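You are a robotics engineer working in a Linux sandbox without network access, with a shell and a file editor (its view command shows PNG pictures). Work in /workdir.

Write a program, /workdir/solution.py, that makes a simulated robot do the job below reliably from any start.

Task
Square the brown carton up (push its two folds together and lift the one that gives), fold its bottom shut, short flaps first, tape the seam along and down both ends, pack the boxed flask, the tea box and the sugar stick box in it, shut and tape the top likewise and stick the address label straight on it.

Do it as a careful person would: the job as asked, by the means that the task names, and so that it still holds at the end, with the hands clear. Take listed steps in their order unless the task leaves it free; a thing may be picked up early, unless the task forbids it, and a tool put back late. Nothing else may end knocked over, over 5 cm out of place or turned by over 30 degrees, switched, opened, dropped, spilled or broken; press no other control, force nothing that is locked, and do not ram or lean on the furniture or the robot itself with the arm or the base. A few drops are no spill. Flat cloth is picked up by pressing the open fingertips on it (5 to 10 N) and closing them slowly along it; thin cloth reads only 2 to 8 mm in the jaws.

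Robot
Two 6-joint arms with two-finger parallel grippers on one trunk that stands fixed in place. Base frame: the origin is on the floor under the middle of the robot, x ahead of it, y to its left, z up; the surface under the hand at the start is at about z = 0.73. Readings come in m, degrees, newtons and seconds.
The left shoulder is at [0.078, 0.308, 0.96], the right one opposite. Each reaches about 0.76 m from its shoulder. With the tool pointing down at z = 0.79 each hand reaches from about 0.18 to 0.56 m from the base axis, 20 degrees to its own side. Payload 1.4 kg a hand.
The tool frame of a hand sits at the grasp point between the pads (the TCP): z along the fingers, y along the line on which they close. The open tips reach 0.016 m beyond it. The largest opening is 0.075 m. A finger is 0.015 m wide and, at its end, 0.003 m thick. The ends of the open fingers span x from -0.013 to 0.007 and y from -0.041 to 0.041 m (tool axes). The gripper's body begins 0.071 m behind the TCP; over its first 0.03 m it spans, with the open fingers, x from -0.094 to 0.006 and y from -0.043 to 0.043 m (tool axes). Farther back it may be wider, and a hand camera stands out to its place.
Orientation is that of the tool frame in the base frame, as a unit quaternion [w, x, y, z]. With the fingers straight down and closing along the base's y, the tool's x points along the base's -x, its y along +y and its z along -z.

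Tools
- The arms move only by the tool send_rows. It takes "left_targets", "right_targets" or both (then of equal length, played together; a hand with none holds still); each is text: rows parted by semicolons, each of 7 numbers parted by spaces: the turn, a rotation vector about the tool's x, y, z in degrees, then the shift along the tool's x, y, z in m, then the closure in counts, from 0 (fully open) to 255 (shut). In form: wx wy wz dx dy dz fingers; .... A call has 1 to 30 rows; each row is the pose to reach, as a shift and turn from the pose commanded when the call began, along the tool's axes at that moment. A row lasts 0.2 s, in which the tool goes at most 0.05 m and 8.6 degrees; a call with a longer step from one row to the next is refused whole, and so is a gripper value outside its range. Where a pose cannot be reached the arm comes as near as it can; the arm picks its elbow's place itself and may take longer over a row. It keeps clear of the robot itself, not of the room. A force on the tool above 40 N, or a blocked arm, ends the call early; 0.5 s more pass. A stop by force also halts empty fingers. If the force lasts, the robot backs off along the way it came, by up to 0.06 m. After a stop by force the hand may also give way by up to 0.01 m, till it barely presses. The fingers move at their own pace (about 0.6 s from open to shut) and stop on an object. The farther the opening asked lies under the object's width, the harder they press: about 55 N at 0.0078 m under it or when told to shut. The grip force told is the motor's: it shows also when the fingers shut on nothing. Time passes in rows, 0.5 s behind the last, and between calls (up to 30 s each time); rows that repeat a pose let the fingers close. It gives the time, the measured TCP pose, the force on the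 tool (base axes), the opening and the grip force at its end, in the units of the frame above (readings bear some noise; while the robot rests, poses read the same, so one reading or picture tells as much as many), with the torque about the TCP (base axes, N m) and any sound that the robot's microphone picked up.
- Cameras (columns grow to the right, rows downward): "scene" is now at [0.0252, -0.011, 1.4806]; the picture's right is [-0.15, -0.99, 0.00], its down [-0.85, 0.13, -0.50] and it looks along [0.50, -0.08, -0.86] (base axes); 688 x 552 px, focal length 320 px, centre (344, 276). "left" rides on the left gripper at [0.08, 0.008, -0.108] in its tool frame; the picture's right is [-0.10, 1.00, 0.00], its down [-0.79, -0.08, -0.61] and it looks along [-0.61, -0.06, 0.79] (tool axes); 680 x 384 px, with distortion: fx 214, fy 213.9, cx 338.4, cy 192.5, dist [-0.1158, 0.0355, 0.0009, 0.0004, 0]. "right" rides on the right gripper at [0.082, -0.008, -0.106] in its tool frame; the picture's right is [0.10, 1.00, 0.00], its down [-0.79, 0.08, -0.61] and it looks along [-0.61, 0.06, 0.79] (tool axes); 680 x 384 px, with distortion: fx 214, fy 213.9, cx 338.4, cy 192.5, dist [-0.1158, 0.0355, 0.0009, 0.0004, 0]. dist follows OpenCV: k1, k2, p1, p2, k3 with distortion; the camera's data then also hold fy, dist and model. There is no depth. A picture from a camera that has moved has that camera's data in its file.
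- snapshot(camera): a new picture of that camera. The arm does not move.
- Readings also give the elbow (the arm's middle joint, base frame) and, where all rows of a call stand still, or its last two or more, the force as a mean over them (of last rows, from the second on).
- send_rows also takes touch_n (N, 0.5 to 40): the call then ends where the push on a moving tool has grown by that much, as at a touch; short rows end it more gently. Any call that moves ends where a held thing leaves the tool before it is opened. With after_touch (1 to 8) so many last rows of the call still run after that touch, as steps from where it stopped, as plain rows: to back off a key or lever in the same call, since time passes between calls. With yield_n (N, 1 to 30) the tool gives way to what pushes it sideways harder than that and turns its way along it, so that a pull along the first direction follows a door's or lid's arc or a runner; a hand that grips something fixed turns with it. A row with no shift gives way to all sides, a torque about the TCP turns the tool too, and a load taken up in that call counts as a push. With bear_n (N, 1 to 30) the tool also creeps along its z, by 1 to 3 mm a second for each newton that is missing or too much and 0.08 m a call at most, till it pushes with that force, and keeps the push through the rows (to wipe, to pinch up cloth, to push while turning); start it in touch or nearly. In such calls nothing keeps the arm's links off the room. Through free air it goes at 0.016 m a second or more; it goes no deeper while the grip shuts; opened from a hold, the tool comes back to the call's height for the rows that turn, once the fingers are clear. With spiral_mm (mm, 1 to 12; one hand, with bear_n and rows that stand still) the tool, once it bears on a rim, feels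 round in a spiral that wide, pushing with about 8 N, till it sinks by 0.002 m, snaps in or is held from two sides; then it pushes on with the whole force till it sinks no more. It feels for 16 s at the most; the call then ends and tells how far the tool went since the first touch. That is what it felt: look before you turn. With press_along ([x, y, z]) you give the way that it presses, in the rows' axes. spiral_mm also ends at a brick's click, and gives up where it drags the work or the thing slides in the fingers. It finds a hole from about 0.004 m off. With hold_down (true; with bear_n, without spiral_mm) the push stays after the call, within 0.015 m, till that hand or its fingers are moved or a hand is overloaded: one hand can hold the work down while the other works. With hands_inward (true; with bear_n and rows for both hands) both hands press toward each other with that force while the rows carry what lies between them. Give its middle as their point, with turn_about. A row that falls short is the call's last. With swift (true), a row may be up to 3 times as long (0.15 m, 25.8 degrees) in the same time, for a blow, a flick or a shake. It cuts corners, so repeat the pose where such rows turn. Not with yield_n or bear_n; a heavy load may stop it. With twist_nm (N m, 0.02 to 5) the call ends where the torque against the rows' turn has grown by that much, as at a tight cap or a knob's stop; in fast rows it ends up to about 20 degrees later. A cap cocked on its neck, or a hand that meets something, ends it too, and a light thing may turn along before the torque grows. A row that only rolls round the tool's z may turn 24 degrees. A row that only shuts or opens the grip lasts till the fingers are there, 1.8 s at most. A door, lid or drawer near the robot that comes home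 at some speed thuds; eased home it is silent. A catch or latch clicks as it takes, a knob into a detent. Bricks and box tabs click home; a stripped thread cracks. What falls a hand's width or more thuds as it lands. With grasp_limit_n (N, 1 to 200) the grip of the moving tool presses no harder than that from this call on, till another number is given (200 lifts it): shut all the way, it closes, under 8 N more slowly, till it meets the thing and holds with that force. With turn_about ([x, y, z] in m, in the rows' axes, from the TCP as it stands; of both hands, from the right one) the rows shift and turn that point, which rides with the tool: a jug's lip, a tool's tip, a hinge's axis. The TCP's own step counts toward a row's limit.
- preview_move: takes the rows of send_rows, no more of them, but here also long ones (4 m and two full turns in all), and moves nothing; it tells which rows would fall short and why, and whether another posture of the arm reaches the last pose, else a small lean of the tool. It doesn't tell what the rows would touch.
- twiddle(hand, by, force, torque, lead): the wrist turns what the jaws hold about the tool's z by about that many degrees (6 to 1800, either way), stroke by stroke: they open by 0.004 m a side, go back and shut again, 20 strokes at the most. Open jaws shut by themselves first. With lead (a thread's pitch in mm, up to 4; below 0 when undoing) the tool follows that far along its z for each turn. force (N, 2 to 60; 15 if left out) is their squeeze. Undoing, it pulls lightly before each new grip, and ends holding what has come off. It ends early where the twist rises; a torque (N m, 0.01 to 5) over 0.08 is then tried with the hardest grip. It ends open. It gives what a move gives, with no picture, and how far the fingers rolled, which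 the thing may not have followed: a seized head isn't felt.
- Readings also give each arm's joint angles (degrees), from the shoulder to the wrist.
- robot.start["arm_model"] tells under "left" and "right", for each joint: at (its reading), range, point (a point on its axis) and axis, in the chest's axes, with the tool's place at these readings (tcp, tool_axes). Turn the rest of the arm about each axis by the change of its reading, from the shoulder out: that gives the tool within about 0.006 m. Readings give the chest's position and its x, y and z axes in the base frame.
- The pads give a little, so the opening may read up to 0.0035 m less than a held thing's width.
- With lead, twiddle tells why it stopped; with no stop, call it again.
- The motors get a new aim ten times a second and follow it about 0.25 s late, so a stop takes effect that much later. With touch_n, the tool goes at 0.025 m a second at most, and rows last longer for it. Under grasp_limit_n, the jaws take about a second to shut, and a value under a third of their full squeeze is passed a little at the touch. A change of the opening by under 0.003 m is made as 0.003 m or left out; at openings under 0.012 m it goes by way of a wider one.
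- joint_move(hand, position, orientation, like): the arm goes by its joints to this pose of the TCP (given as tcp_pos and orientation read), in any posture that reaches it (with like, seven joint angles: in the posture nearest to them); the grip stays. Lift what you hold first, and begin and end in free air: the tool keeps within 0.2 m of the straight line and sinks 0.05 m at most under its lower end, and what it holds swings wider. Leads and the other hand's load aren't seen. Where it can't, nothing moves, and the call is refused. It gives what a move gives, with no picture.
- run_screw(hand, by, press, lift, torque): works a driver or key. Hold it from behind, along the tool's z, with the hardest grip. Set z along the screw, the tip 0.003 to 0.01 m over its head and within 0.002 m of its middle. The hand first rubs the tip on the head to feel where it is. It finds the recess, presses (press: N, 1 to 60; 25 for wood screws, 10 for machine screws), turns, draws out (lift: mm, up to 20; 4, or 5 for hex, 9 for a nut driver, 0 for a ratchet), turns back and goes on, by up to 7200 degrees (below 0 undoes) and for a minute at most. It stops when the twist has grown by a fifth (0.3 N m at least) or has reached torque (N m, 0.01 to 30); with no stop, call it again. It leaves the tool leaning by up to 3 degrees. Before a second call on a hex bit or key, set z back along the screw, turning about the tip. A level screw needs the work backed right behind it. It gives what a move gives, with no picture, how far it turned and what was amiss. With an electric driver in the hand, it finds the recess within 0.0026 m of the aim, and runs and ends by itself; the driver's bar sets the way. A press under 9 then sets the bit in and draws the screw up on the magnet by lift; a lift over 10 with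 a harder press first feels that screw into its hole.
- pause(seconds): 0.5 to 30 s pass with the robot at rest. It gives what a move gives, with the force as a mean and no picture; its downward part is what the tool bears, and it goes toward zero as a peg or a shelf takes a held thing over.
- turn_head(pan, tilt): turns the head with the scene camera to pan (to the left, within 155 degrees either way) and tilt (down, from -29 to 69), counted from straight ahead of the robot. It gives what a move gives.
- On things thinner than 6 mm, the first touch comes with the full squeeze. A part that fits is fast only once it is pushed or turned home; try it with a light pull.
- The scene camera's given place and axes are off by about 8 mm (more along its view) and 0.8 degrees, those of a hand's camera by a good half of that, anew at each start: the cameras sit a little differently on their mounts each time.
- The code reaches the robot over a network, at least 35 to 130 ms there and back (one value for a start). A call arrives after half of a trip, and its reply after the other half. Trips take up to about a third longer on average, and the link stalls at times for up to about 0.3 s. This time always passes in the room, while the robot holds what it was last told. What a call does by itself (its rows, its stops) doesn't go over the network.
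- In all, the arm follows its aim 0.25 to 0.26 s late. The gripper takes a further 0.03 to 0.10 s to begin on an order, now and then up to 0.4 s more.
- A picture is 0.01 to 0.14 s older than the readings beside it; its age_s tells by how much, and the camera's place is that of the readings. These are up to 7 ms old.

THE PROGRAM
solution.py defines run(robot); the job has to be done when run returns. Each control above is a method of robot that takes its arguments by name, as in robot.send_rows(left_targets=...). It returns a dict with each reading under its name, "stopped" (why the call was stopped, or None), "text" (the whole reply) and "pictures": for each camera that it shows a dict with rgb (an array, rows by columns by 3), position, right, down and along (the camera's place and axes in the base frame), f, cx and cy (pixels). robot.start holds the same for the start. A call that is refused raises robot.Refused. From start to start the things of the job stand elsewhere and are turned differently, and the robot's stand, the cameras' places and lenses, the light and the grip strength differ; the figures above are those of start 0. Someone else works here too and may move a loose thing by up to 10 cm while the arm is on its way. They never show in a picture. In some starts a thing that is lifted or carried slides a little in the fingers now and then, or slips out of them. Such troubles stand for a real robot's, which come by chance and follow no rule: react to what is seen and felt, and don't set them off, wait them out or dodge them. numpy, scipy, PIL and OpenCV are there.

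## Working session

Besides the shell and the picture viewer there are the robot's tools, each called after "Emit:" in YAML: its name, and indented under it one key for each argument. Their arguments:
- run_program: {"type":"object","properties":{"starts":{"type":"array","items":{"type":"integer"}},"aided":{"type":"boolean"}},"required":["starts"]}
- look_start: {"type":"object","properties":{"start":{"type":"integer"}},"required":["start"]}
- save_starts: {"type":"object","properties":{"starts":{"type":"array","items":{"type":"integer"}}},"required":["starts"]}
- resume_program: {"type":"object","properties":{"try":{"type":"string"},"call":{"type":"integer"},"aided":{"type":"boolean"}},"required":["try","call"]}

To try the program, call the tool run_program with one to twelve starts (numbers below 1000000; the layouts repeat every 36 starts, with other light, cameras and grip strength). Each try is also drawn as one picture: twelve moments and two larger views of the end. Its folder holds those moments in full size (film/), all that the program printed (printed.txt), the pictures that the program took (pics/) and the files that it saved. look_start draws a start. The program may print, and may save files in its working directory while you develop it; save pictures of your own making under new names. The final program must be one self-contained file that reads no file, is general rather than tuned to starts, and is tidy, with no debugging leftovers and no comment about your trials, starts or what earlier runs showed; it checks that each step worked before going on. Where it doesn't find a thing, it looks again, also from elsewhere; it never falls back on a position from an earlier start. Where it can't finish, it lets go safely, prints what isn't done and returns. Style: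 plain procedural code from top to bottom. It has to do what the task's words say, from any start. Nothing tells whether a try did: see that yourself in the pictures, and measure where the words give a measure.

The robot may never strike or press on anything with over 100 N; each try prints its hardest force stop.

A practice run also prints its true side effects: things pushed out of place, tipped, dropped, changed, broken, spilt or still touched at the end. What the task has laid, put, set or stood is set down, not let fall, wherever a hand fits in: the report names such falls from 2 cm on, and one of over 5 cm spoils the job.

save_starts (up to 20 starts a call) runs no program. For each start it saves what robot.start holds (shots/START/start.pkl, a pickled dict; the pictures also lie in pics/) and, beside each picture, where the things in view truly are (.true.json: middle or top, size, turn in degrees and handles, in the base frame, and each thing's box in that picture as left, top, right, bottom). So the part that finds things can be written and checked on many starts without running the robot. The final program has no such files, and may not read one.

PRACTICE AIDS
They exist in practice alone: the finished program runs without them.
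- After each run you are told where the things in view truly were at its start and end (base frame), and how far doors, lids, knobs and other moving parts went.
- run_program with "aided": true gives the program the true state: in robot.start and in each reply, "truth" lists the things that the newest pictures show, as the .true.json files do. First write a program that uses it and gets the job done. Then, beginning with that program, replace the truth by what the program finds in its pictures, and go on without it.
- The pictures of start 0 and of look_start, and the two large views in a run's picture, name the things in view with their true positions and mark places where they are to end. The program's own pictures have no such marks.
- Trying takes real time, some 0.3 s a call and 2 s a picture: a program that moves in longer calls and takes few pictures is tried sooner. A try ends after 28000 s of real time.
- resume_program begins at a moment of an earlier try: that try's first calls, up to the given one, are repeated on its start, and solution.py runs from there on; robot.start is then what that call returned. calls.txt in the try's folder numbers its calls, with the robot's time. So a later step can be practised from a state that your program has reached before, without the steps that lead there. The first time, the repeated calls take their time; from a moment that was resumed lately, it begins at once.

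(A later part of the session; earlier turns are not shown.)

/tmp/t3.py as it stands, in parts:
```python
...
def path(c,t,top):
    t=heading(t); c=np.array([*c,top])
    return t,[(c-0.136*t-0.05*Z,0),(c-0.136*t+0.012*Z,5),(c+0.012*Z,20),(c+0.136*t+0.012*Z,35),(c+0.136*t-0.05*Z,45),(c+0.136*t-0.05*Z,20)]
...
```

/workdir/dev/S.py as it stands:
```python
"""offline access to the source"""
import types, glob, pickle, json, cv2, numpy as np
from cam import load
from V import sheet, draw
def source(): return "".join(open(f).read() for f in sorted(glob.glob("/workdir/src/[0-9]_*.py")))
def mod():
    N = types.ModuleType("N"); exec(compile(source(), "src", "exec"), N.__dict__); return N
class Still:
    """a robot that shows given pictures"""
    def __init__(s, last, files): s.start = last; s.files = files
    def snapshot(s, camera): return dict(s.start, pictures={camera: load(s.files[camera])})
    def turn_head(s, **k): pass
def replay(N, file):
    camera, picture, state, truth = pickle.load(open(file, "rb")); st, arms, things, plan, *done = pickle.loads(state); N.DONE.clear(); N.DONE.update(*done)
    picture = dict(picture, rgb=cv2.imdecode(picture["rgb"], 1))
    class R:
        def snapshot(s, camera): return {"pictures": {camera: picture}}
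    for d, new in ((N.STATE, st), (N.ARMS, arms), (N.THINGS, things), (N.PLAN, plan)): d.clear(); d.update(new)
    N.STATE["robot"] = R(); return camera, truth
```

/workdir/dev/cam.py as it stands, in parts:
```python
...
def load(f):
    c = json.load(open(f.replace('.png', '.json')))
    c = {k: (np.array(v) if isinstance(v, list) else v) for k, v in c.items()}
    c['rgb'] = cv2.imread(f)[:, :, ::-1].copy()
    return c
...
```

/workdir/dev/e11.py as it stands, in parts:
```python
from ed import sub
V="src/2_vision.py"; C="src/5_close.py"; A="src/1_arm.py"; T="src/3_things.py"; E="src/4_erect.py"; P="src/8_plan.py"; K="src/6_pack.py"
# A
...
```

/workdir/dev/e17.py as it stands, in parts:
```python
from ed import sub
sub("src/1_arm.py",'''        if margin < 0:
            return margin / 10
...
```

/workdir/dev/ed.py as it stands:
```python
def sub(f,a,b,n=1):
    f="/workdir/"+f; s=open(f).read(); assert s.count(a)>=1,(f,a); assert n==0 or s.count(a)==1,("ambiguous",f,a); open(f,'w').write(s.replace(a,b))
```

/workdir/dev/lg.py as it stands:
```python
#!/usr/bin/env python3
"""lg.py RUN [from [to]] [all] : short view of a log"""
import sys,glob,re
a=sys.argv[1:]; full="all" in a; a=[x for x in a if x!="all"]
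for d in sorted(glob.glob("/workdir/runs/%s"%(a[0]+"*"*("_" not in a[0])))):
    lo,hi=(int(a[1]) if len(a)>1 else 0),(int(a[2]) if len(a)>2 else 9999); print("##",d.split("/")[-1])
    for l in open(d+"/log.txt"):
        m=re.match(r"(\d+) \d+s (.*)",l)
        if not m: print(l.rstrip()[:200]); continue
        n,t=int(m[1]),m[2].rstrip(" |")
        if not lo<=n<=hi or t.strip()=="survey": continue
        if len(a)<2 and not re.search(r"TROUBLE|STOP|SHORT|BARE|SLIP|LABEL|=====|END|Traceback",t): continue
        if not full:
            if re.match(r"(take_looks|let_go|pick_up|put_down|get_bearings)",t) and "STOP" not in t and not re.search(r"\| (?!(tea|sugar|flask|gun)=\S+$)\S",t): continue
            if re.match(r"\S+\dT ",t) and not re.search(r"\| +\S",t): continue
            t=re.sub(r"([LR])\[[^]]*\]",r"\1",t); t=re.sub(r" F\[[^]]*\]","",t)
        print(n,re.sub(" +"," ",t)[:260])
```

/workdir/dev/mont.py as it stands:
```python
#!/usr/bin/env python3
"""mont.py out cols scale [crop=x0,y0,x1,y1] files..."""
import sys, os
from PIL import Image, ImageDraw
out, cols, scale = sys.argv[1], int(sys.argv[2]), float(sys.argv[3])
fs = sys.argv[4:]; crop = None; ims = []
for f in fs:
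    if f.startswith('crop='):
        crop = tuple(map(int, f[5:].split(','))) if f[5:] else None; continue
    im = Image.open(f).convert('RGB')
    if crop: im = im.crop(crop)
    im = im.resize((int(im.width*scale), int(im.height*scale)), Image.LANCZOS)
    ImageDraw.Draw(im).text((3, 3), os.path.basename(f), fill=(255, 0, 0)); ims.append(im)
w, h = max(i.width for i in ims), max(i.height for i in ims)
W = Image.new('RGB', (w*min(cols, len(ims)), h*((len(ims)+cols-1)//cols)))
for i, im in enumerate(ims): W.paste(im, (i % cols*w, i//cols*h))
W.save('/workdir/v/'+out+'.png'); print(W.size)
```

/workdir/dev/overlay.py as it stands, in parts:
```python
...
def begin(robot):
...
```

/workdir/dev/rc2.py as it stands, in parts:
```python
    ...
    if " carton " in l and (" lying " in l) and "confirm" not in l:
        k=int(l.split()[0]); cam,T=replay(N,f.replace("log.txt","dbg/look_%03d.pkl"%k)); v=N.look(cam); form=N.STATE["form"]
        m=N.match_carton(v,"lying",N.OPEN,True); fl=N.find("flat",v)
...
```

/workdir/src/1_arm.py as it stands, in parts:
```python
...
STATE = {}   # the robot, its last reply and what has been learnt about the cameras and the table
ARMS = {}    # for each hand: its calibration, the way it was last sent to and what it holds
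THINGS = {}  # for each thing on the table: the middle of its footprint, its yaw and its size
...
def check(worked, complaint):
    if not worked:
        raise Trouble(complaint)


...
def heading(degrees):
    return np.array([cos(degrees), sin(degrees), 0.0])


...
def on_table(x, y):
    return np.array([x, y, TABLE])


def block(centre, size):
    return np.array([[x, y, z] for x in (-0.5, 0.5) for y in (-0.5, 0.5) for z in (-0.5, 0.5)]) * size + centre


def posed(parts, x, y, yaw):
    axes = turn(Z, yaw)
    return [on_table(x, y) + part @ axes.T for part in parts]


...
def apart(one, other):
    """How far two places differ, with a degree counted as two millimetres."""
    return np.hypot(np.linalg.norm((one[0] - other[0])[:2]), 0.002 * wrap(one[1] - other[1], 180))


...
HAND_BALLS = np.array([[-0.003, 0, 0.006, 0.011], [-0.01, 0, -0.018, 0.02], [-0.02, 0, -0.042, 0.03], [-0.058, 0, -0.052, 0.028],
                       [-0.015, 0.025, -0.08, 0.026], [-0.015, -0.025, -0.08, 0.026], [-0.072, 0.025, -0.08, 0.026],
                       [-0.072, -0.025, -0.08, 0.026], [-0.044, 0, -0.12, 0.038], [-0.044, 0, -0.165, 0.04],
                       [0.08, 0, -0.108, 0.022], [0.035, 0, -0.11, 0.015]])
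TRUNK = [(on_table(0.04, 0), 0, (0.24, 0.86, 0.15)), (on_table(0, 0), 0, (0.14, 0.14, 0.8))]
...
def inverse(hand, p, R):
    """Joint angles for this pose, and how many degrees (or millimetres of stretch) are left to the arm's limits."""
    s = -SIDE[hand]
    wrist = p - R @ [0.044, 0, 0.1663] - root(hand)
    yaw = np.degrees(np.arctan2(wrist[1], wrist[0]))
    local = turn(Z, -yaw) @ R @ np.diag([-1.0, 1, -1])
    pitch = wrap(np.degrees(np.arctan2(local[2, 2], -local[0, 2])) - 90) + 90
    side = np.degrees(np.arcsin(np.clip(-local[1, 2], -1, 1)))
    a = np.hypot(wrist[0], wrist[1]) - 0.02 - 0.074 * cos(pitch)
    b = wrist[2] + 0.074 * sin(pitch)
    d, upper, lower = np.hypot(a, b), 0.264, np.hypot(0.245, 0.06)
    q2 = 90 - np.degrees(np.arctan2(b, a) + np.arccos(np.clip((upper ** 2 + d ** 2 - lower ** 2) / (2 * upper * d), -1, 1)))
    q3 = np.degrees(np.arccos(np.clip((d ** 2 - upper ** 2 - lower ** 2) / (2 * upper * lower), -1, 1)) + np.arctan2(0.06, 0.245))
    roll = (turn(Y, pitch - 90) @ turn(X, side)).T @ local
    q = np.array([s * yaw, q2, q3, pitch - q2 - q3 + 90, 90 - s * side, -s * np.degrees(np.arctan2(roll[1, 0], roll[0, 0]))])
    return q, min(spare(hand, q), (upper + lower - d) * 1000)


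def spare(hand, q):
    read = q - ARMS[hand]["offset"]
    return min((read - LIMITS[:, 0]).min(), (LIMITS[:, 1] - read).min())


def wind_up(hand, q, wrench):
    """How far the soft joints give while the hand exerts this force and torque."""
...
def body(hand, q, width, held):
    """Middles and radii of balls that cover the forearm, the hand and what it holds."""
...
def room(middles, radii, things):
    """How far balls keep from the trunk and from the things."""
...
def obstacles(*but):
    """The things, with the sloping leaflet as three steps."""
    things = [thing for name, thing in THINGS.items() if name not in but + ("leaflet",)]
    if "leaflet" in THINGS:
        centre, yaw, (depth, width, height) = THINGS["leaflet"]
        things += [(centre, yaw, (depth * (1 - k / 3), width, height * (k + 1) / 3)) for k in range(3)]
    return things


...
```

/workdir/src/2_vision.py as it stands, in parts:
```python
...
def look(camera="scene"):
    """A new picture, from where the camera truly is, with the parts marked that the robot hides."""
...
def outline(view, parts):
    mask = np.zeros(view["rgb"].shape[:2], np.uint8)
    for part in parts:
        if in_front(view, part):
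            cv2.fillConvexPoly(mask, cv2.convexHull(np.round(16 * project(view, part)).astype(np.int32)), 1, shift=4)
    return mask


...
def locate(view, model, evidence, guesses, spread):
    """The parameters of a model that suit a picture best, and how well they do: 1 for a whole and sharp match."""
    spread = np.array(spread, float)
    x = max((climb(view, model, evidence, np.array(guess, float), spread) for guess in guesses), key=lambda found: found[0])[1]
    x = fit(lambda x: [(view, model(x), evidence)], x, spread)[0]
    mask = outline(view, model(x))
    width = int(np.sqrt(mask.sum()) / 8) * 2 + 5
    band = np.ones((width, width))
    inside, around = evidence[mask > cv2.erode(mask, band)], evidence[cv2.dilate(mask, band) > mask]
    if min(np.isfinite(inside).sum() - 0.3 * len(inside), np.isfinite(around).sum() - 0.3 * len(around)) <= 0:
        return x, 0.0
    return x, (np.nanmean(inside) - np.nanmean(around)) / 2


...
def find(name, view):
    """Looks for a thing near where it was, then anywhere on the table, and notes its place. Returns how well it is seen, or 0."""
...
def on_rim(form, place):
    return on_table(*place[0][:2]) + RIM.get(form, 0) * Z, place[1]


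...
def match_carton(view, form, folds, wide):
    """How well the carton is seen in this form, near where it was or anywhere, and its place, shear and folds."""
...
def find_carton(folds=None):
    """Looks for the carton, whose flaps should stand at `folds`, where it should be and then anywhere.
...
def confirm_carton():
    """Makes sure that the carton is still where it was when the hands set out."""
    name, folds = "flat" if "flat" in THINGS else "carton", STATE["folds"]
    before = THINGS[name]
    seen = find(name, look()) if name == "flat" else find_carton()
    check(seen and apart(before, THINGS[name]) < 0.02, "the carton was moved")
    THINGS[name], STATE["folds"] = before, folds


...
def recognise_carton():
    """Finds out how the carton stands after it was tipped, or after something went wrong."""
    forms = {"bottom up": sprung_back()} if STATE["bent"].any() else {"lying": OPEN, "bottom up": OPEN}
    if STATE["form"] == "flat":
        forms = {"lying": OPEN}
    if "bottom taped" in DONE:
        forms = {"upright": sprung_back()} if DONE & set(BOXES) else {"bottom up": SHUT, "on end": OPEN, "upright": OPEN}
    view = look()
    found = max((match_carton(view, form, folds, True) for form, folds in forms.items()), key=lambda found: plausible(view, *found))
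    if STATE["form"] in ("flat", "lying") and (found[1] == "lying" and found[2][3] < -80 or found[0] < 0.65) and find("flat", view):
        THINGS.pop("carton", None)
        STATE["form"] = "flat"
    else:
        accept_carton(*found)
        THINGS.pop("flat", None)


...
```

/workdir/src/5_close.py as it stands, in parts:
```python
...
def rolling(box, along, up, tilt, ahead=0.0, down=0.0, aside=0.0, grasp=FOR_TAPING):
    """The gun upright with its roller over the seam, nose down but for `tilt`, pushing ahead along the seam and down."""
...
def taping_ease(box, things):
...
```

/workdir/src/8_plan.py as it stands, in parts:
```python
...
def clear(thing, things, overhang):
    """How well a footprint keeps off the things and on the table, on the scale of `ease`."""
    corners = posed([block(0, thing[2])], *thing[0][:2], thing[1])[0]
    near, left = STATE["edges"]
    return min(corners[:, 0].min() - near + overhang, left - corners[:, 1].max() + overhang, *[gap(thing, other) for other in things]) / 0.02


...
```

```bash
cd /workdir; cat > /tmp/e.py <<'E'
import sys; sys.path.insert(0,"dev")
from ed import sub
sub("src/2_vision.py",'''    """Makes sure that the carton is still where it was when the hands set out."""
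    name, folds = "flat" if "flat" in THINGS else "carton", STATE["folds"]
    before = THINGS[name]
    seen = find(name, look()) if name == "flat" else find_carton()
    check(seen and apart(before, THINGS[name]) < 0.02, "the carton was moved")
    THINGS[name], STATE["folds"] = before, folds
''','''    """Makes sure that the carton is still where it was when the hands set out, unless the arms hide too much of it."""
    name, view = "flat" if "flat" in THINGS else "carton", look()
    centre, yaw, size = before = THINGS[name]
    if view["hidden"][outline(view, posed([block(size[2] / 2 * Z, size)], *centre[:2], yaw)) > 0].mean() > 0.65:
        return
    if name == "flat":
        match, now, THINGS[name] = find(name, view), THINGS[name], before
    else:
        match, _, x = match_carton(view, STATE["form"], STATE["folds"], False)
        now = x[:2], x[2]
    check(match > 0.55 and apart((centre[:2], yaw), (now[0][:2], now[1])) < 0.02, "the carton was moved")
''')
sub("src/2_vision.py",'''np.isfinite(inside).sum() - 0.3 * len(inside), np.isfinite(around).sum() - 0.3 * len(around))''','''np.isfinite(inside).sum() - 0.2 * len(inside), np.isfinite(around).sum() - 0.15 * len(around))''')
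sub("src/2_vision.py",'''and (found[1] == "lying" and found[2][3] < -80 or found[0] < 0.65) and find("flat", view):''','''and find("flat", view) > max(found[0] - 0.05, 0.65):''')
E
python3 /tmp/e.py; cd dev; cat > cc.py <<'E'
from S import *
import sys,re,os
N=mod()
for f in sorted(glob.glob("/workdir/runs/%s*/dbg/*confirm_carton.jpg"%sys.argv[1])):
    k=int(os.path.basename(f)[:3]); cam,T=replay(N,os.path.dirname(f)+"/look_%03d.pkl"%k); view=N.look(cam)
    name="flat" if "flat" in N.THINGS else "carton"; centre,yaw,size=N.THINGS[name]
    h=view["hidden"][N.outline(view, N.posed([N.block(size[2] / 2 * N.Z, size)], *centre[:2], yaw)) > 0].mean()
    if name=="flat": m=N.find(name,view); now=N.THINGS[name]
    else: m,_,x=N.match_carton(view,N.STATE["form"],N.STATE["folds"],False); now=x[:2],x[2]
    a=N.apart((centre[:2], yaw), (now[0][:2], now[1]))
    if h>.5 or m<.72 or a>.011: print(f.split("/")[3],k,N.STATE["form"],"hid %.2f match %.2f apart %.3f"%(h,m,a))
E
export OMP_NUM_THREADS=1 OPENBLAS_NUM_THREADS=1; python3 cc.py 101; cd ..; python3 dev/lg.py 101_start5 176 196 all | cut -c1-250
```

```text
101_start10 103 lying hid 0.74 match 0.87 apart 0.002
101_start10 104 lying hid 0.74 match 0.87 apart 0.002
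101_start22 297 on end hid 0.37 match 0.88 apart 0.013
101_start4 123 lying hid 0.23 match 0.80 apart 0.013
101_start4 347 upright hid 0.56 match 0.88 apart 0.001
101_start5 380 on end hid 0.37 match 0.85 apart 0.014
101_start5 399 upright hid 0.07 match 0.72 apart 0.000
101_start5 400 upright hid 0.07 match 0.71 apart 0.001
101_start7 268 upright hid 0.10 match 0.71 apart 0.001
101_start7 269 upright hid 0.09 match 0.70 apart 0.001
101_start7 321 upright hid 0.52 match 0.81 apart 0.001
## 101_start5
176  carton hold_shut:1473 bottom up 0.87 [493,-82] 61 sh-4 C=[444,-155,866,-30,90]
177 hold_shut:1474 |L[410,-41,961] e[6,-8,16] r3 F[1,-1,2] o43.7 |R e[-1,3,9] r1 F[-1,-1,16] o0.0
178 hold_shut:1475 |L[399,-37,933] e[-6,-4,-4] r2 F[-2,0,14] o43.7 |R[524,-73,935] e[7,7,11] r4 F[-2,-1,2] o0.0 | fb=89
179 hold_shut:1478 |L e[-6,-4,-4] r2 F[-4,0,14] o43.7 |R[517,-79,980] e[-1,0,-3] r1 F[5,1,2] o0.0
180 hold_shut:1479T |L e[-6,-4,-4] r2 F[-3,1,15] o43.7 |R[201,-560,1019] e[1,0,-1] r0 F[1,0,0] o74.9
181  carton hold_shut:1481 bottom up 0.83 [488,-81] 61 sh-4
182 pick_up:953T |L e[-6,-4,-4] r2 F[-4,0,14] o43.6 |R[435,-537,818] e[-1,0,2] r0 F[-5,5,1] o74.9
183  find [gun 0.77 [440,-485] 66 err [-1,0] 1]
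184 pick_up:961 |L e[-6,-4,-4] r2 F[-3,0,13] o43.6 |R[435,-538,798] e[-1,-1,2] r1 F[1,-1,0] o74.9
185 pick_up:963 |L e[-6,-4,-4] r2 F[-3,0,13] o43.6 |R[436,-537,757] e[1,0,1] r0 F[-4,4,2] o74.9
186 pick_up:965 |L e[-6,-4,-4] r2 F[-3,0,14] o43.6 |R[437,-537,757] e[1,0,1] r1 F[2,0,2] o21.9
187 pick_up:971 |L e[-6,-4,-4] r2 F[-2,0,14] o43.6 |R[436,-537,823] e[0,0,-8] r1 F[-6,6,-4] o21.9 | gun=[441,-484,824,67,0]
188  find
188  find [tea 0.00 ]
188  find
189 start_strip:1557T |L e[-6,-4,-4] r2 F[-3,-1,14] o43.6 |R[659,-175,1029] e[-8,2,-45] r7 F[5,1,-3] o21.8 | gun=[670,-185,1008,132,91]
189 TROUBLE start_strip:1557 the right hand doesn't get there
191 start_strip:1571 |L[398,-36,933] e[-2,-5,-4] r1 F[-1,-1,12] o43.6 |R e[-6,1,-47] r7 F[4,0,-3] o21.8 | gun=[661,-185,977,163,89]
192 put_down:981T |L e[0,-2,-5] r0 F[-2,0,12] o43.6 |R[432,-532,821] e[-4,5,-10] r1 F[-3,2,-5] o21.8 | gun=[437,-474,817,68,5]
193  find
193  find [tea 0.00 ]
193  find
194 put_down:985 |L e[0,-2,-5] r0 F[-1,0,14] o43.6 |R[441,-544,782] e[5,-7,11] r1 F[-2,2,-2] o21.8 | gun=[448,-487,778,68,6]
195 put_down:989 |L e[0,-2,-5] r0 F[-1,0,11] o43.6 |R[443,-542,768] e[7,-5,16] r2 F[0,-1,2] o21.8 | gun=[450,-485,766,67,4]
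196 put_down:993 |L e[0,-2,-5] r0 F[-2,0,12] o43.6 |R[440,-542,766] e[5,-5,10] r1 F[0,0,0] o46.8 | gun=[452,-488,759,69,0]
```

```bash
cd /workdir; grep " plan " runs/101_start5/log.txt | cut -c1-330; python3 dev/lg.py 101_start5 160 175 all | cut -c1-200; for s in 22 4 7; do grep -E " plan .*tape|carton hold_shut" runs/101_start$s/log.txt | cut -c1-200; done
```

```text
31 47s   plan gun=[440,-480]65(0.8) shut upright=[475,-170]12(0.8) tape upright=[500,-130]60(0.5) shut bottom up=[415,-130]12(0.7) tape bottom up=[480,-90]60(0.6) pack=[420,-60]35(0.8) lift=[500,-90]60(0.8) on end=[410,-90]0(0.8) square=[420,-210]5(0.8) 20.2s
107 192s   plan lift=[500,-90]60(0.8) 0.4s
119 218s   plan lift=[500,-90]60(0.8) 0.4s
261 483s   plan lift=[500,-90]60(0.8) 0.4s
361 668s   plan lift=[503,-88]60(0.8) 0.4s
377 701s   plan 0.3s
389 726s   plan 0.3s
409 760s   plan 0.3s
428 793s   plan 0.3s
447 828s   plan 0.3s
552 1030s   plan 0.3s
648 1186s   plan label=[459,-164]61(0.8) 0.4s
## 101_start5
160 fold_long_flaps:1444 |L[404,-21,941] e[0,0,0] r1 F[-1,1,3] o2.8 |R[433,-132,955] e[-2,-4,2] r1 F[2,-1,7] o0.0
161 fold_long_flaps:1446 |L[390,36,939] e[0,-1,-2] r1 F[1,-2,-2] o13.8 |R e[-3,-4,0] r1 F[0,0,5] o0.0 | kb=75
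162 fold_long_flaps:1447 |R[428,-133,935] e[-7,-5,-8] r3 F[-1,-1,7] o0.0 | kb=90 rb=90
163  carton fold_long_flaps:1449 bottom up 0.79 [414,-142] 14 sh-2 err [1,1] 1
164 fold_long_flaps:1450 |L[294,-5,1002] e[3,-1,3] r0 F[2,-1,1] o60.1 |R e[-7,-5,-8] r3 F[1,0,8] o0.0
165 pinch_long_flap:1396 |L[306,-65,988] e[-1,2,-2] r0 F[0,1,1] o60.1 |R e[-7,-5,-8] r3 F[1,-1,6] o0.0
166 pinch_long_flap:1397 |L[306,-66,989] e[-1,1,0] r1 F[-2,1,0] o2.6 |R e[-7,-5,-8] r2 F[2,0,6] o0.0
167 roll_long_flap:1420 |L[367,-51,940] e[-8,0,-2] r2 F[0,0,3] o2.7 |R e[-6,-4,-8] r2 F[1,0,6] o0.0 | in=[410,-146,911,-78,0] fb=72
168 fold_long_flaps:1453 |L e[-8,0,-2] r2 F[0,0,4] o2.6 |R[429,-234,1064] e[1,0,-1] r0 F[3,0,2] o0.0 | kb=83
169 steer:1403 |L[386,-52,940] e[3,0,5] r2 F[3,0,1] o2.7 | in=[488,-85,917,-30,0] fb=75
170  carton hold_shut:1465 bottom up 0.88 [501,-89] 60 sh-2 err [13,-4] -0
171 hold_shut:1466T |L e[2,0,5] r1 F[1,-1,2] o2.7 |R[523,-88,1014] e[-2,-1,1] r0 F[-1,0,-3] o0.0
172 hold_shut:1467 |L e[2,0,5] r1 F[2,-1,2] o2.7 |R[527,-87,959] e[1,0,5] r0 F[2,0,2] o0.0
173 hold_shut:1469 |L[384,-53,942] e[1,0,1] r1 F[1,1,3] o2.6 |R[522,-86,934] e[-4,0,-5] r1 F[0,0,8] o0.0 | in=[485,-84,911,-30,0] kb=90 fb=72
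174 hold_shut:1471 |L[346,-30,960] e[2,1,-1] r0 F[2,-3,-3] o13.6 |R e[-3,0,-5] r1 F[2,0,10] o0.0 | fb=65
175 hold_shut:1472 |R[524,-84,932] e[-1,3,9] r1 F[-1,0,16] o0.0 | in=[487,-80,911,-30,0] kt=3 ft=-1
31 46s   plan gun=[420,-500]65(0.8) shut upright=[475,-150]12(0.8) tape upright=[480,-150]60(0.6) shut bottom up=[415,-110]12(0.8) tape bottom up=[440,-130]67(0.6) pack=[420,-60]35(0.8) lift=[500,-130
202 403s   carton hold_shut:1465 bottom up 0.86 [439,-125] 65 sh-0 err [2,-3] -1  
208 414s   carton hold_shut:1473 bottom up 0.87 [439,-123] 66 sh-1 err [3,-3] -0  
213 426s   carton hold_shut:1481 bottom up 0.82 [434,-120] 65 sh-2 err [-2,0] -1  
399 782s   carton hold_shut:1465 upright 0.83 [466,-146] 61 sh1   
405 794s   carton hold_shut:1473 upright 0.86 [477,-152] 61 sh0   
410 806s   carton hold_shut:1481 upright 0.82 [467,-146] 61 sh1   
31 45s   plan gun=[420,-480]65(0.8) shut upright=[455,-150]5(0.8) tape upright=[460,-150]55(0.1) shut bottom up=[435,-110]5(0.8) tape bottom up=[440,-130]67(0.6) pack=[400,-40]35(0.8) lift=[500,-130]6
183 352s   carton hold_shut:1465 bottom up 0.88 [431,-123] 68 sh1 err [-1,0] -0  
189 362s   carton hold_shut:1473 bottom up 0.90 [434,-121] 68 sh-0 err [2,-2] -0  
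194 375s   carton hold_shut:1481 bottom up 0.87 [432,-116] 67 sh0 err [-1,0] -1  
378 748s   carton hold_shut:1465 upright 0.86 [440,-148] 58 sh-0   
384 759s   carton hold_shut:1473 upright 0.88 [445,-151] 58 sh1   
389 771s   carton hold_shut:1481 upright 0.85 [439,-147] 58 sh-1   
31 46s   plan gun=[420,-500]55(0.4) shut upright=[455,-150]12(0.8) tape upright=[460,-150]55(0.5) shut bottom up=[435,-130]5(0.6) tape bottom up=[440,-130]67(0.6) pack=[400,-60]35(0.8) lift=[500,-130]
150 307s   carton hold_shut:1465 bottom up 0.86 [430,-126] 67 sh-0 err [1,1] 0  
156 318s   carton hold_shut:1473 bottom up 0.85 [430,-124] 67 sh-0 err [4,-1] 0  
161 331s   carton hold_shut:1481 bottom up 0.82 [430,-121] 67 sh-1    C=[392,-201,866,-23,90]
352 700s   carton hold_shut:1465 upright 0.82 [448,-141] 59 sh0    C=[409,-218,782,148,90]
358 711s   carton hold_shut:1473 upright 0.83 [453,-145] 59 sh1   
363 723s   carton hold_shut:1481 upright 0.81 [447,-140] 59 sh1   
```

```bash
cd /workdir; grep -E "start_strip:1557" runs/101_start5/log.txt | cut -c1-200; grep -E "start_strip:1557T" runs/101_start{22,4,7}/log.txt | cut -c1-220; python3 dev/mont.py a 2 1.6 crop=200,40,560,330 runs/101_start5/dbg/{190,309}_scene*.jpg
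```

```text
189 362s start_strip:1557T |L e[-6,-4,-4] r2 F[-3,-1,14] o43.6 |R[659,-175,1029] e[-8,2,-45] r7 F[5,1,-3] o21.8 | gun=[670,-185,1008,132,91]  
189 362s TROUBLE start_strip:1557 the right hand doesn't get there
207 393s start_strip:1557T |L e[2,-2,-4] r0 F[0,-1,12] o43.6 |R[658,-182,1030] e[-8,-5,-45] r8 F[-3,0,-3] o21.9 | gun=[660,-192,993,178,88]  
207 393s TROUBLE start_strip:1557 the right hand doesn't get there
226 426s start_strip:1557T |L e[2,-1,-5] r0 F[1,0,12] o43.6 |R[659,-178,1025] e[-7,-1,-50] r7 F[-8,0,-6] o21.9 | gun=[658,-191,976,177,87]  
226 426s TROUBLE start_strip:1557 the right hand doesn't get there
246 460s start_strip:1557T |L e[3,-1,-5] r1 F[1,0,13] o43.6 |R[661,-179,1030] e[-6,-2,-45] r6 F[7,-2,-4] o21.8 | gun=[655,-193,967,180,87]  
246 460s TROUBLE start_strip:1557 the right hand doesn't get there
308 581s start_strip:1557T |L e[-4,-1,-4] r1 F[-2,1,13] o44.5 |R[656,-184,1073] e[-1,-2,-2] r0 F[-9,2,-8] o21.9 | gun=[664,-197,1022,179,90]  
503 952s start_strip:1557T |L e[-5,-3,-6] r2 F[-2,0,13] o43.6 |R[676,-212,991] e[0,2,-1] r1 F[-10,2,-6] o21.9 | gun=[683,-221,943,153,90]  
581 1076s start_strip:1557T |L e[-4,3,-6] r1 F[-3,3,14] o43.9 |R[677,-213,996] e[1,2,4] r0 F[10,-2,-4] o21.9 | gun=[687,-225,944,127,90]  
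runs/101_start22/log.txt:222 443s start_strip:1557T |L e[4,2,-4] r1 F[0,0,12] o43.7 |R[618,-203,1077] e[-1,-1,3] r0 F[-8,2,-7] o21.8 | gun=[630,-212,1031,89,91]  
runs/101_start22/log.txt:419 824s start_strip:1557T |L e[-6,-1,-5] r1 F[-1,0,13] o43.7 |R[642,-244,989] e[-3,-2,-3] r1 F[5,-2,-4] o21.8 | gun=[654,-256,941,127,91]  
runs/101_start4/log.txt:203 391s start_strip:1557T |L e[1,1,-4] r0 F[0,0,13] o44.6 |R[619,-192,1078] e[-1,-1,3] r1 F[2,0,-3] o21.9 | gun=[629,-200,1030,104,91]  
runs/101_start4/log.txt:398 788s start_strip:1557T |L e[-5,-2,-5] r1 F[-3,0,13] o44.6 |R[610,-252,995] e[-1,1,2] r0 F[-2,1,-4] o21.9 | gun=[622,-259,948,89,91]  
runs/101_start4/log.txt:466 903s start_strip:1557T |L e[-3,6,-5] r1 F[-2,2,15] o43.9 |R[611,-254,992] e[-2,1,0] r1 F[-8,2,-5] o21.9 | gun=[622,-264,945,114,91]  
runs/101_start4/log.txt:534 1022s start_strip:1557T |L e[-2,6,-5] r2 F[-2,2,15] o43.9 |R[613,-255,993] e[-2,0,0] r1 F[1,0,-1] o21.8 | gun=[623,-266,940,-169,89]  
runs/101_start7/log.txt:170 348s start_strip:1557T |L e[3,2,-5] r0 F[0,0,12] o44.4 |R[616,-198,1077] e[-1,1,2] r0 F[-2,0,-5] o21.8 | gun=[626,-203,1029,123,91]  
runs/101_start7/log.txt:371 738s start_strip:1557T |L e[1,3,-6] r1 F[0,0,12] o44.4 |R[620,-241,995] e[-1,2,3] r0 F[0,0,-4] o21.8 | gun=[630,-250,946,134,90]  
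runs/101_start7/log.txt:448 872s start_strip:1557T |L e[-5,10,-5] r3 F[-1,2,15] o44.0 |R[637,-253,995] e[-1,4,3] r1 F[-2,0,-4] o21.8 | gun=[646,-259,945,131,91]  
runs/101_start7/log.txt:518 990s start_strip:1557T |L e[-4,8,-6] r2 F[-3,2,15] o44.4 |R[635,-259,993] e[-3,-1,0] r0 F[-1,0,-4] o21.8 | gun=[646,-266,942,71,96]  
(1152, 464)
```

View /workdir/v/a.png

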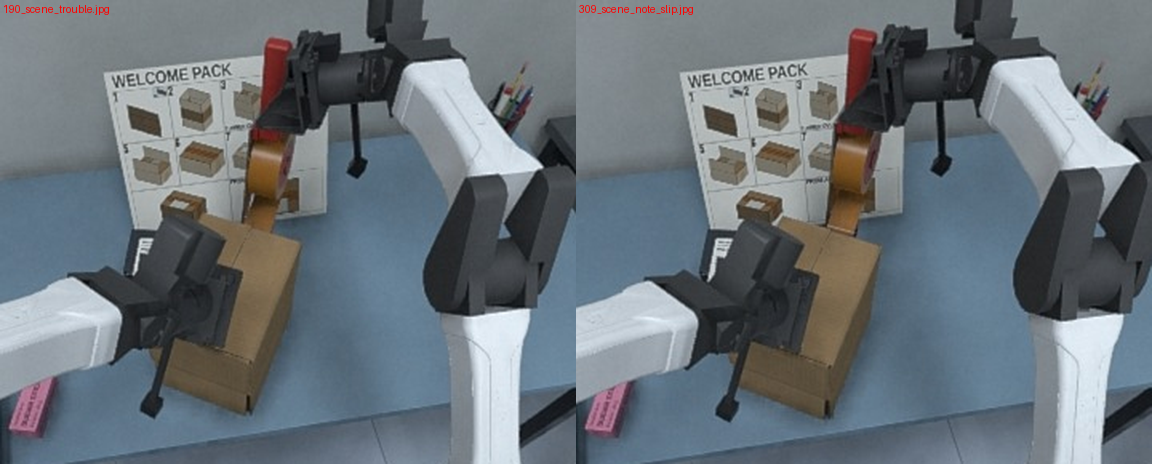

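```bash
cd /workdir/dev; export OMP_NUM_THREADS=1 OPENBLAS_NUM_THREADS=1; sed -n '186,193p' ../runs/101_start5/calls.txt | cut -c1-200; cat > t5.py <<'E'
from S import *
N=mod()
for run,k in (("101_start5",188),("101_start5",309),("101_start5",504),("101_start22",223)):
    replay(N,"/workdir/runs/%s/dbg/look_%03d.pkl"%(run,k)); box=N.on_rim(N.STATE["form"],N.THINGS["carton"])
    for st in ((-0.17,-0.04,0),(-N.WALL,-0.06,0,6),(-N.WALL,0.0,5,5,-1.5)):
        p,R,w,wr=N.rolling(box,*st); q,m=N.inverse("right",p,R); print(run,k,(p*1000).round(),q.round(1),round(m,1),(q-N.ARMS["right"]["offset"]+N.wind_up("right",q,wr)).round(1))
    print("   now",N.STATE["last"]["right_joint angles"],N.ARMS["right"]["offset"].round(1),N.ARMS["right"]["shift"].round(3))
E
python3 t5.py
```

```text
186 353.3 s send_rows
187 355.4 s send_rows
188 355.4 s snapshot
189 362.1 s send_rows
190 362.2 s snapshot
191 363.0 s send_rows
192 369.2 s send_rows
193 369.3 s snapshot
101_start5 188 [ 667. -177. 1074.] [ -0.5  63.7  13.8  41.7  32.1 -25.3] -3.7 [ -0.8  61.5  12.9  42.   29.5 -28.7]
101_start5 188 [ 637. -160. 1054.] [  1.3  44.1  55.2  18.5  33.7 -23.7] 30.4 [  2.8  42.4  55.3  27.9  24.4 -19.1]
101_start5 188 [ 622. -152. 1117.] [  2.8  40.1  48.3  27.5  36.1 -26.6] 23.3 [  3.9  37.6  47.7  33.7  27.7 -23.5]
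   now [-41.6, 56.5, 0.0, 61.7, 70.6, 73.9, 68.2] [ 0.3  0.5 -0.1 -3.6  1.3  3. ] [-0.017 -0.003  0.005]
101_start5 309 [ 657. -183. 1074.] [ -1.   54.5  31.4  33.2  32.2 -25.2] 6.1 [ -1.3  52.4  30.5  33.4  29.5 -28.6]
101_start5 309 [ 627. -165. 1054.] [  0.9  40.7  61.   16.   33.8 -23.6] 30.5 [  2.3  39.   61.2  25.4  24.5 -19. ]
101_start5 309 [ 612. -157. 1117.] [  2.3  36.3  54.7  24.9  36.3 -26.5] 32.5 [  3.5  33.8  54.   31.1  27.8 -23.3]
   now [-1.4, 53.3, 0.0, 33.2, 36.1, 31.0, -28.3] [ 0.3  0.5 -0.1 -3.6  1.3  3. ] [-0.017 -0.003  0.005]
101_start5 504 [ 675. -214.  992.] [ -4.3  60.1  38.8  24.2  28.3 -29.8] 12.3 [ -4.7  58.   37.9  24.7  25.5 -33.2]
101_start5 504 [ 645. -198.  972.] [ -2.8  49.   64.3   8.3  29.6 -28.1] 26.3 [ -1.5  47.6  64.8  18.5  20.4 -23.6]
101_start5 504 [ 630. -190. 1035.] [ -1.6  40.8  65.1  13.5  31.8 -30.7] 28.5 [ -0.6  38.6  64.7  20.5  23.2 -27.5]
   now [-4.5, 60.8, 0.0, 36.8, 29.3, 26.8, -32.7] [ 0.3  0.5 -0.1 -3.6  1.3  3. ] [-0.017 -0.003  0.005]
101_start22 223 [ 619. -202. 1074.] [ -4.9  39.4  55.9  32.8  24.8 -35.5] 22.0 [ -4.5  37.8  54.   29.9  22.2 -34.7]
101_start22 223 [ 587. -188. 1054.] [ -3.5  29.8  76.2  20.3  26.  -33.4] 23.2 [ -1.7  28.7  75.6  27.6  17.3 -24.6]
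101_start22 223 [ 572. -181. 1117.] [ -2.3  24.4  70.8  28.1  28.  -35.3] 25.2 [ -0.8  22.6  69.4  32.3  19.8 -28. ]
   now [-4.6, 39.0, 0.0, 55.0, 32.7, 23.9, -33.9] [-0.4  0.1  0.9  0.2  0.8 -1.2] [0.003 0.005 0.005]
```

```bash
cd /workdir; cat > /tmp/e.py <<'E'
import sys; sys.path.insert(0,"dev")
from ed import sub
sub("src/1_arm.py",'''    d, upper, lower = np.hypot(a, b), 0.264, np.hypot(0.245, 0.06)
''','''    upper, lower = 0.264, np.hypot(0.245, 0.06)
    d = min(np.hypot(a, b), 0.997 * (upper + lower))
''')
sub("src/1_arm.py",'''(upper + lower - d) * 1000)''','''(upper + lower - np.hypot(a, b)) * 1000)''')
E
python3 /tmp/e.py; cat dev/q2.py; cat dev/sq2.py
```

```text
from S import *
from multiprocessing import Pool
import sys
L=pickle.load(open("layouts.pkl","rb"))
def one(s):
    N=mod(); last=pickle.load(open(f'../shots/{s}/start.pkl','rb'))
    class R: start=last
    N.begin(R()); N.THINGS.clear(); N.THINGS.update(L[s][1]); N.STATE["edges"]=L[s][0]
    fixed=N.obstacles(*N.BOXES,"flat","carton","gun"); res=[]
    for x in np.arange(.40,.521,.01):
        for y in np.arange(-.25,-.03,.02):
            for w in (48,52,56,60,67,74):
                p=(N.on_table(x,y),w); v=N.clear(N.carton_at("upright",p),fixed,.07)
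                if v>0: res.append((min(v,N.taping_ease(N.on_rim("upright",p),fixed)),x,y,w))
    res.sort(reverse=True); out="%d "%s+" ".join("%.2f(%.0f,%.0f,%d)"%(v,100*x,100*y,w) for v,x,y,w in res[:5])
    v,x,y,w=res[0]; e=N.ease; det=[]
    def ease(h,ways,*a):
        det.append(h[0]+" "+" ".join("%.1f"%e(h,[q],*a) for q in ways)); return 1
    N.ease=ease; b=N.taping_ease(N.on_rim("upright",(N.on_table(x,y),w)),fixed)
    return out+"\n    "+" | ".join(det)+" between %.1f"%b
if __name__=="__main__": print("\n".join(Pool(2).imap(one,[int(a) for a in sys.argv[1:]])))
from S import *
from multiprocessing import Pool
import sys
L=pickle.load(open("layouts.pkl","rb"))
def one(s):
    N=mod(); last=pickle.load(open(f'../shots/{s}/start.pkl','rb'))
    class R: start=last
    N.begin(R()); N.THINGS.clear(); N.THINGS.update(L[s][1]); N.STATE["edges"]=L[s][0]; N.STATE["gun place"]=N.THINGS["gun"]
    N.THINGS.pop("flat"); N.STATE["form"]="bottom up"
    t=lambda p:"%d,%d,%d"%(*(p[0][:2]*100).round(),round(p[1])); out="%d"%s
    N.make_plan(); sc=N.STATE["scores"]
    for n in ("tape bottom up","lift","on end","tape upright"): out+=" %s(%s)%.1f"%(n[:4],t(N.PLAN[n]),sc[n])
    return out+" pack %.1f tapeU %.1f shut %.1f %.1f"%(sc["pack"],sc["tape upright"],sc["shut bottom up"],sc["shut upright"])
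if __name__=="__main__": print("\n".join(Pool(2).imap(one,[int(a) for a in sys.argv[1:]] or range(36))))
```

```bash
cd /workdir/dev; export OMP_NUM_THREADS=1 OPENBLAS_NUM_THREADS=1; cat > q3.py <<'E'
from S import *
import sys
L=pickle.load(open("layouts.pkl","rb"))
s=int(sys.argv[1]); x,y,w=map(float,sys.argv[2:5])
N=mod(); last=pickle.load(open(f'../shots/{s}/start.pkl','rb'))
class R: start=last
N.begin(R()); N.THINGS.clear(); N.THINGS.update(L[s][1]); N.STATE["edges"]=L[s][0]
print({n:((t[0][:2]*100).round().tolist(),round(t[1])) for n,t in N.THINGS.items()},N.STATE["edges"])
fixed=N.obstacles(*N.BOXES,"flat","carton","gun")
def ease(hand,ways,things,held=()):
    for i,(p,R,width,wr) in enumerate(ways):
        q,m=N.inverse(hand,p,R); mid,rad=N.body(hand,q,width,held); q2=q+N.wind_up(hand,q,wr)
        v=N.room(mid[:,None],rad[:,None],things); T=N.TRUNK[:]; tr=N.room(mid[:,None],rad[:,None],[]) 
        print(hand,i,q2.round().astype(int).tolist(),"m %.0f sp %.0f room %.0f ball %d trunk %.0f cam %.0f"%(m,N.spare(hand,q2),1000*v.min(),v.argmin(),1000*tr.min(),1000*((p + R @ N.HAND_BALLS[10, :3])[2] - .022 - .73)))
    return 1
N.ease=ease; print(N.taping_ease(N.on_rim("upright",(N.on_table(x,y),w)),fixed))
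E
python3 q3.py 10 .43 -.19 52; python3 q3.py 34 .43 -.19 52 | head -8
```

```text
{'flask': ([26.0, 8.0], -78), 'tea': ([39.0, 4.0], -12), 'sugar': ([54.0, -9.0], 30), 'flat': ([30.0, -30.0], 7), 'gun': ([51.0, -68.0], -6), 'feeder': ([56.0, 6.0], 4), 'leaflet': ([74.0, -34.0], 2)} [0.2, 0.35]
right 0 [-16, 29, 87, 5, 24, -34] m 24 sp 22 room 8 ball 23 trunk 265 cam 191
right 1 [-13, 25, 102, 4, 20, -23] m 25 sp 18 room 33 ball 23 trunk 247 cam 171
right 2 [13, -26, 143, -4, 56, -28] m 33 sp 32 room 177 ball 25 trunk 180 cam 246
right 3 [78, -12, 169, -53, 134, -46] m 6 sp 6 room 2 ball 7 trunk 2 cam 152
right 4 [51, -35, 164, -32, 104, -33] m 10 sp 11 room 55 ball 21 trunk 55 cam 171
right 5 [80, -31, 157, -27, 129, -40] m 17 sp 18 room -2 ball 7 trunk -2 cam 222
right 6 [44, -42, 140, 0, 87, -17] m 34 sp 35 room 116 ball 6 trunk 116 cam 275
right 0 [7, 10, 112, 24, 61, -36] m 59 sp 59 room 186 ball 0 trunk 186 cam 202
right 1 [7, 23, 126, 10, 64, -36] m 52 sp 49 room 171 ball 8 trunk 191 cam 112
left 0 [47, 52, 128, -76, 72, 78] m 7 sp 12 room 41 ball 21 trunk 41 cam 97
left 1 [49, 38, 140, -79, 75, 72] m 9 sp 9 room 5 ball 21 trunk 5 cam 121
left 2 [63, 18, 111, 9, 107, 18] m 64 sp 64 room 34 ball 21 trunk 34 cam 169
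left 3 [59, 38, 103, 13, 103, 15] m 73 sp 72 room 63 ball 21 trunk 63 cam 123
left 4 [39, 21, 106, 8, 91, 1] m 69 sp 69 room 112 ball 8 trunk 130 cam 176
left 5 [47, 68, 23, 58, 75, -22] m 1 sp 21 room 133 ball 0 trunk 133 cam 185
left 6 [47, 71, 44, 52, 78, -22] m 14 sp 36 room 106 ball 21 trunk 130 cam 135
0.7325161816743292
{'flask': ([32.0, 11.0], -89), 'tea': ([40.0, 26.0], 8), 'sugar': ([47.0, 14.0], 59), 'flat': ([45.0, -21.0], 13), 'gun': ([47.0, -54.0], 0), 'feeder': ([63.0, 16.0], -18), 'leaflet': ([75.0, -16.0], -14)} [0.25, 0.45]
right 0 [-16, 29, 87, 5, 24, -34] m 24 sp 22 room -26 ball 23 trunk 265 cam 191
right 1 [-13, 25, 102, 4, 20, -23] m 25 sp 18 room 6 ball 23 trunk 247 cam 171
right 2 [13, -26, 143, -4, 56, -28] m 33 sp 32 room 180 ball 21 trunk 180 cam 246
right 3 [78, -12, 169, -53, 134, -46] m 6 sp 6 room 2 ball 7 trunk 2 cam 152
right 4 [51, -35, 164, -32, 104, -33] m 10 sp 11 room 55 ball 21 trunk 55 cam 171
right 5 [80, -31, 157, -27, 129, -40] m 17 sp 18 room -2 ball 7 trunk -2 cam 222
right 6 [44, -42, 140, 0, 87, -17] m 34 sp 35 room 116 ball 6 trunk 116 cam 275
```

```bash
cd /workdir; cat > /tmp/e.py <<'E'
import sys; sys.path.insert(0,"dev")
from ed import sub
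sub("src/1_arm.py",'''as three steps''','''as four steps''')
sub("src/1_arm.py",'''[(centre, yaw, (depth * (1 - k / 3), width, height * (k + 1) / 3)) for k in range(3)]''','''[(centre + 0.1 * k * depth * heading(yaw), yaw, (depth * (1 - 0.2 * k), width, height * (k + 1) / 4)) for k in range(4)]''')
E
python3 /tmp/e.py; cd dev; export OMP_NUM_THREADS=1 OPENBLAS_NUM_THREADS=1; time python3 sq2.py | awk '{m=9; for(i=2;i<=NF;i++){n=split($i,a,")"); v=a[n]; if(v ~ /^-?[0-9.]+$/ && v+0<m) m=v+0}; if(m<0.5) print}'
```

```text
10 tape(44,-13,67)0.6 lift(48,-13,67)0.7 on e(41,-11,0)0.8 tape(44,-17,55)0.0 pack 0.8 tapeU 0.0 shut 0.8 0.8
11 tape(40,-15,74)0.5 lift(46,-23,74)0.2 on e(35,-15,0)0.8 tape(44,-17,55)0.0 pack 0.8 tapeU 0.0 shut 0.6 0.8
16 tape(44,-13,67)0.6 lift(50,-13,67)0.8 on e(41,-11,0)0.8 tape(46,-13,55)0.3 pack 0.8 tapeU 0.3 shut 0.6 0.8
23 tape(44,-13,67)0.6 lift(50,-13,67)0.8 on e(41,-11,0)0.8 tape(46,-13,55)0.2 pack 0.8 tapeU 0.2 shut 0.6 0.8
34 tape(44,-13,67)0.6 lift(50,-13,67)0.8 on e(41,-11,0)0.8 tape(44,-15,60)-0.3 pack 0.8 tapeU -0.3 shut 0.6 0.8
real	2m8.704s
user	4m12.614s
sys	0m0.160s
```

```bash
cd /workdir/dev; export OMP_NUM_THREADS=1 OPENBLAS_NUM_THREADS=1; python3 q3.py 34 .46 -.13 55 | cut -c1-90 | sed -n '2,3p;5p;7p'; python3 q3.py 34 .45 -.17 55 | cut -c1-90| sed -n '2,3p;5p;7p;15,16p'; python3 q3.py 10 .46 -.15 55 | cut -c1-90| sed -n '2,3p;5p;7p;15,16p'; python3 q2.py 10 34 11 23 | grep -v between
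```

```text
right 0 [-8, 35, 79, 0, 29, -27] m 29 sp 27 room -10 ball 23 trunk 260 cam 191
right 1 [-4, 30, 95, 0, 25, -17] m 31 sp 23 room -1 ball 23 trunk 244 cam 171
right 3 [73, 0, 159, -59, 127, -48] m 16 sp 16 room 10 ball 6 trunk 10 cam 152
right 5 [76, -16, 149, -36, 122, -42] m 25 sp 26 room 7 ball 6 trunk 7 cam 222
right 0 [-13, 35, 78, 7, 25, -33] m 25 sp 23 room -10 ball 23 trunk 259 cam 191
right 1 [-10, 30, 94, 6, 20, -23] m 26 sp 18 room -1 ball 23 trunk 253 cam 171
right 3 [73, -10, 168, -57, 127, -48] m 7 sp 7 room 14 ball 7 trunk 14 cam 152
right 5 [76, -29, 156, -31, 122, -42] m 18 sp 19 room 9 ball 7 trunk 9 cam 222
left 4 [37, 20, 107, 8, 91, 1] m 68 sp 68 room 137 ball 1 trunk 137 cam 176
left 5 [44, 65, 29, 54, 75, -22] m 4 sp 27 room 141 ball 0 trunk 141 cam 185
right 0 [-10, 36, 77, 4, 27, -30] m 27 sp 25 room -3 ball 23 trunk 258 cam 191
right 1 [-7, 31, 93, 3, 22, -20] m 28 sp 20 room 7 ball 23 trunk 251 cam 171
right 3 [72, -4, 163, -59, 126, -49] m 12 sp 12 room 15 ball 7 trunk 15 cam 152
right 5 [74, -22, 153, -34, 120, -42] m 21 sp 22 room 10 ball 7 trunk 10 cam 222
left 4 [33, 19, 108, 8, 89, -1] m 67 sp 67 room 100 ball 8 trunk 145 cam 176
left 5 [42, 61, 36, 51, 74, -24] m 10 sp 34 room 128 ball 21 trunk 146 cam 185
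10 0.23(44,-17,56) 0.13(45,-17,56) 0.10(45,-13,48) 0.10(46,-15,52) 0.07(46,-13,52)
34 0.10(45,-13,48) 0.01(45,-11,52) -0.03(46,-9,48) -0.06(45,-15,48) -0.06(46,-11,48)
11 0.23(44,-17,56) 0.08(45,-17,56) 0.06(45,-13,48) 0.06(45,-15,48) 0.02(45,-15,52)
23 0.44(46,-13,52) 0.38(46,-15,52) 0.38(45,-17,56) 0.26(46,-11,52) 0.23(44,-17,56)
```

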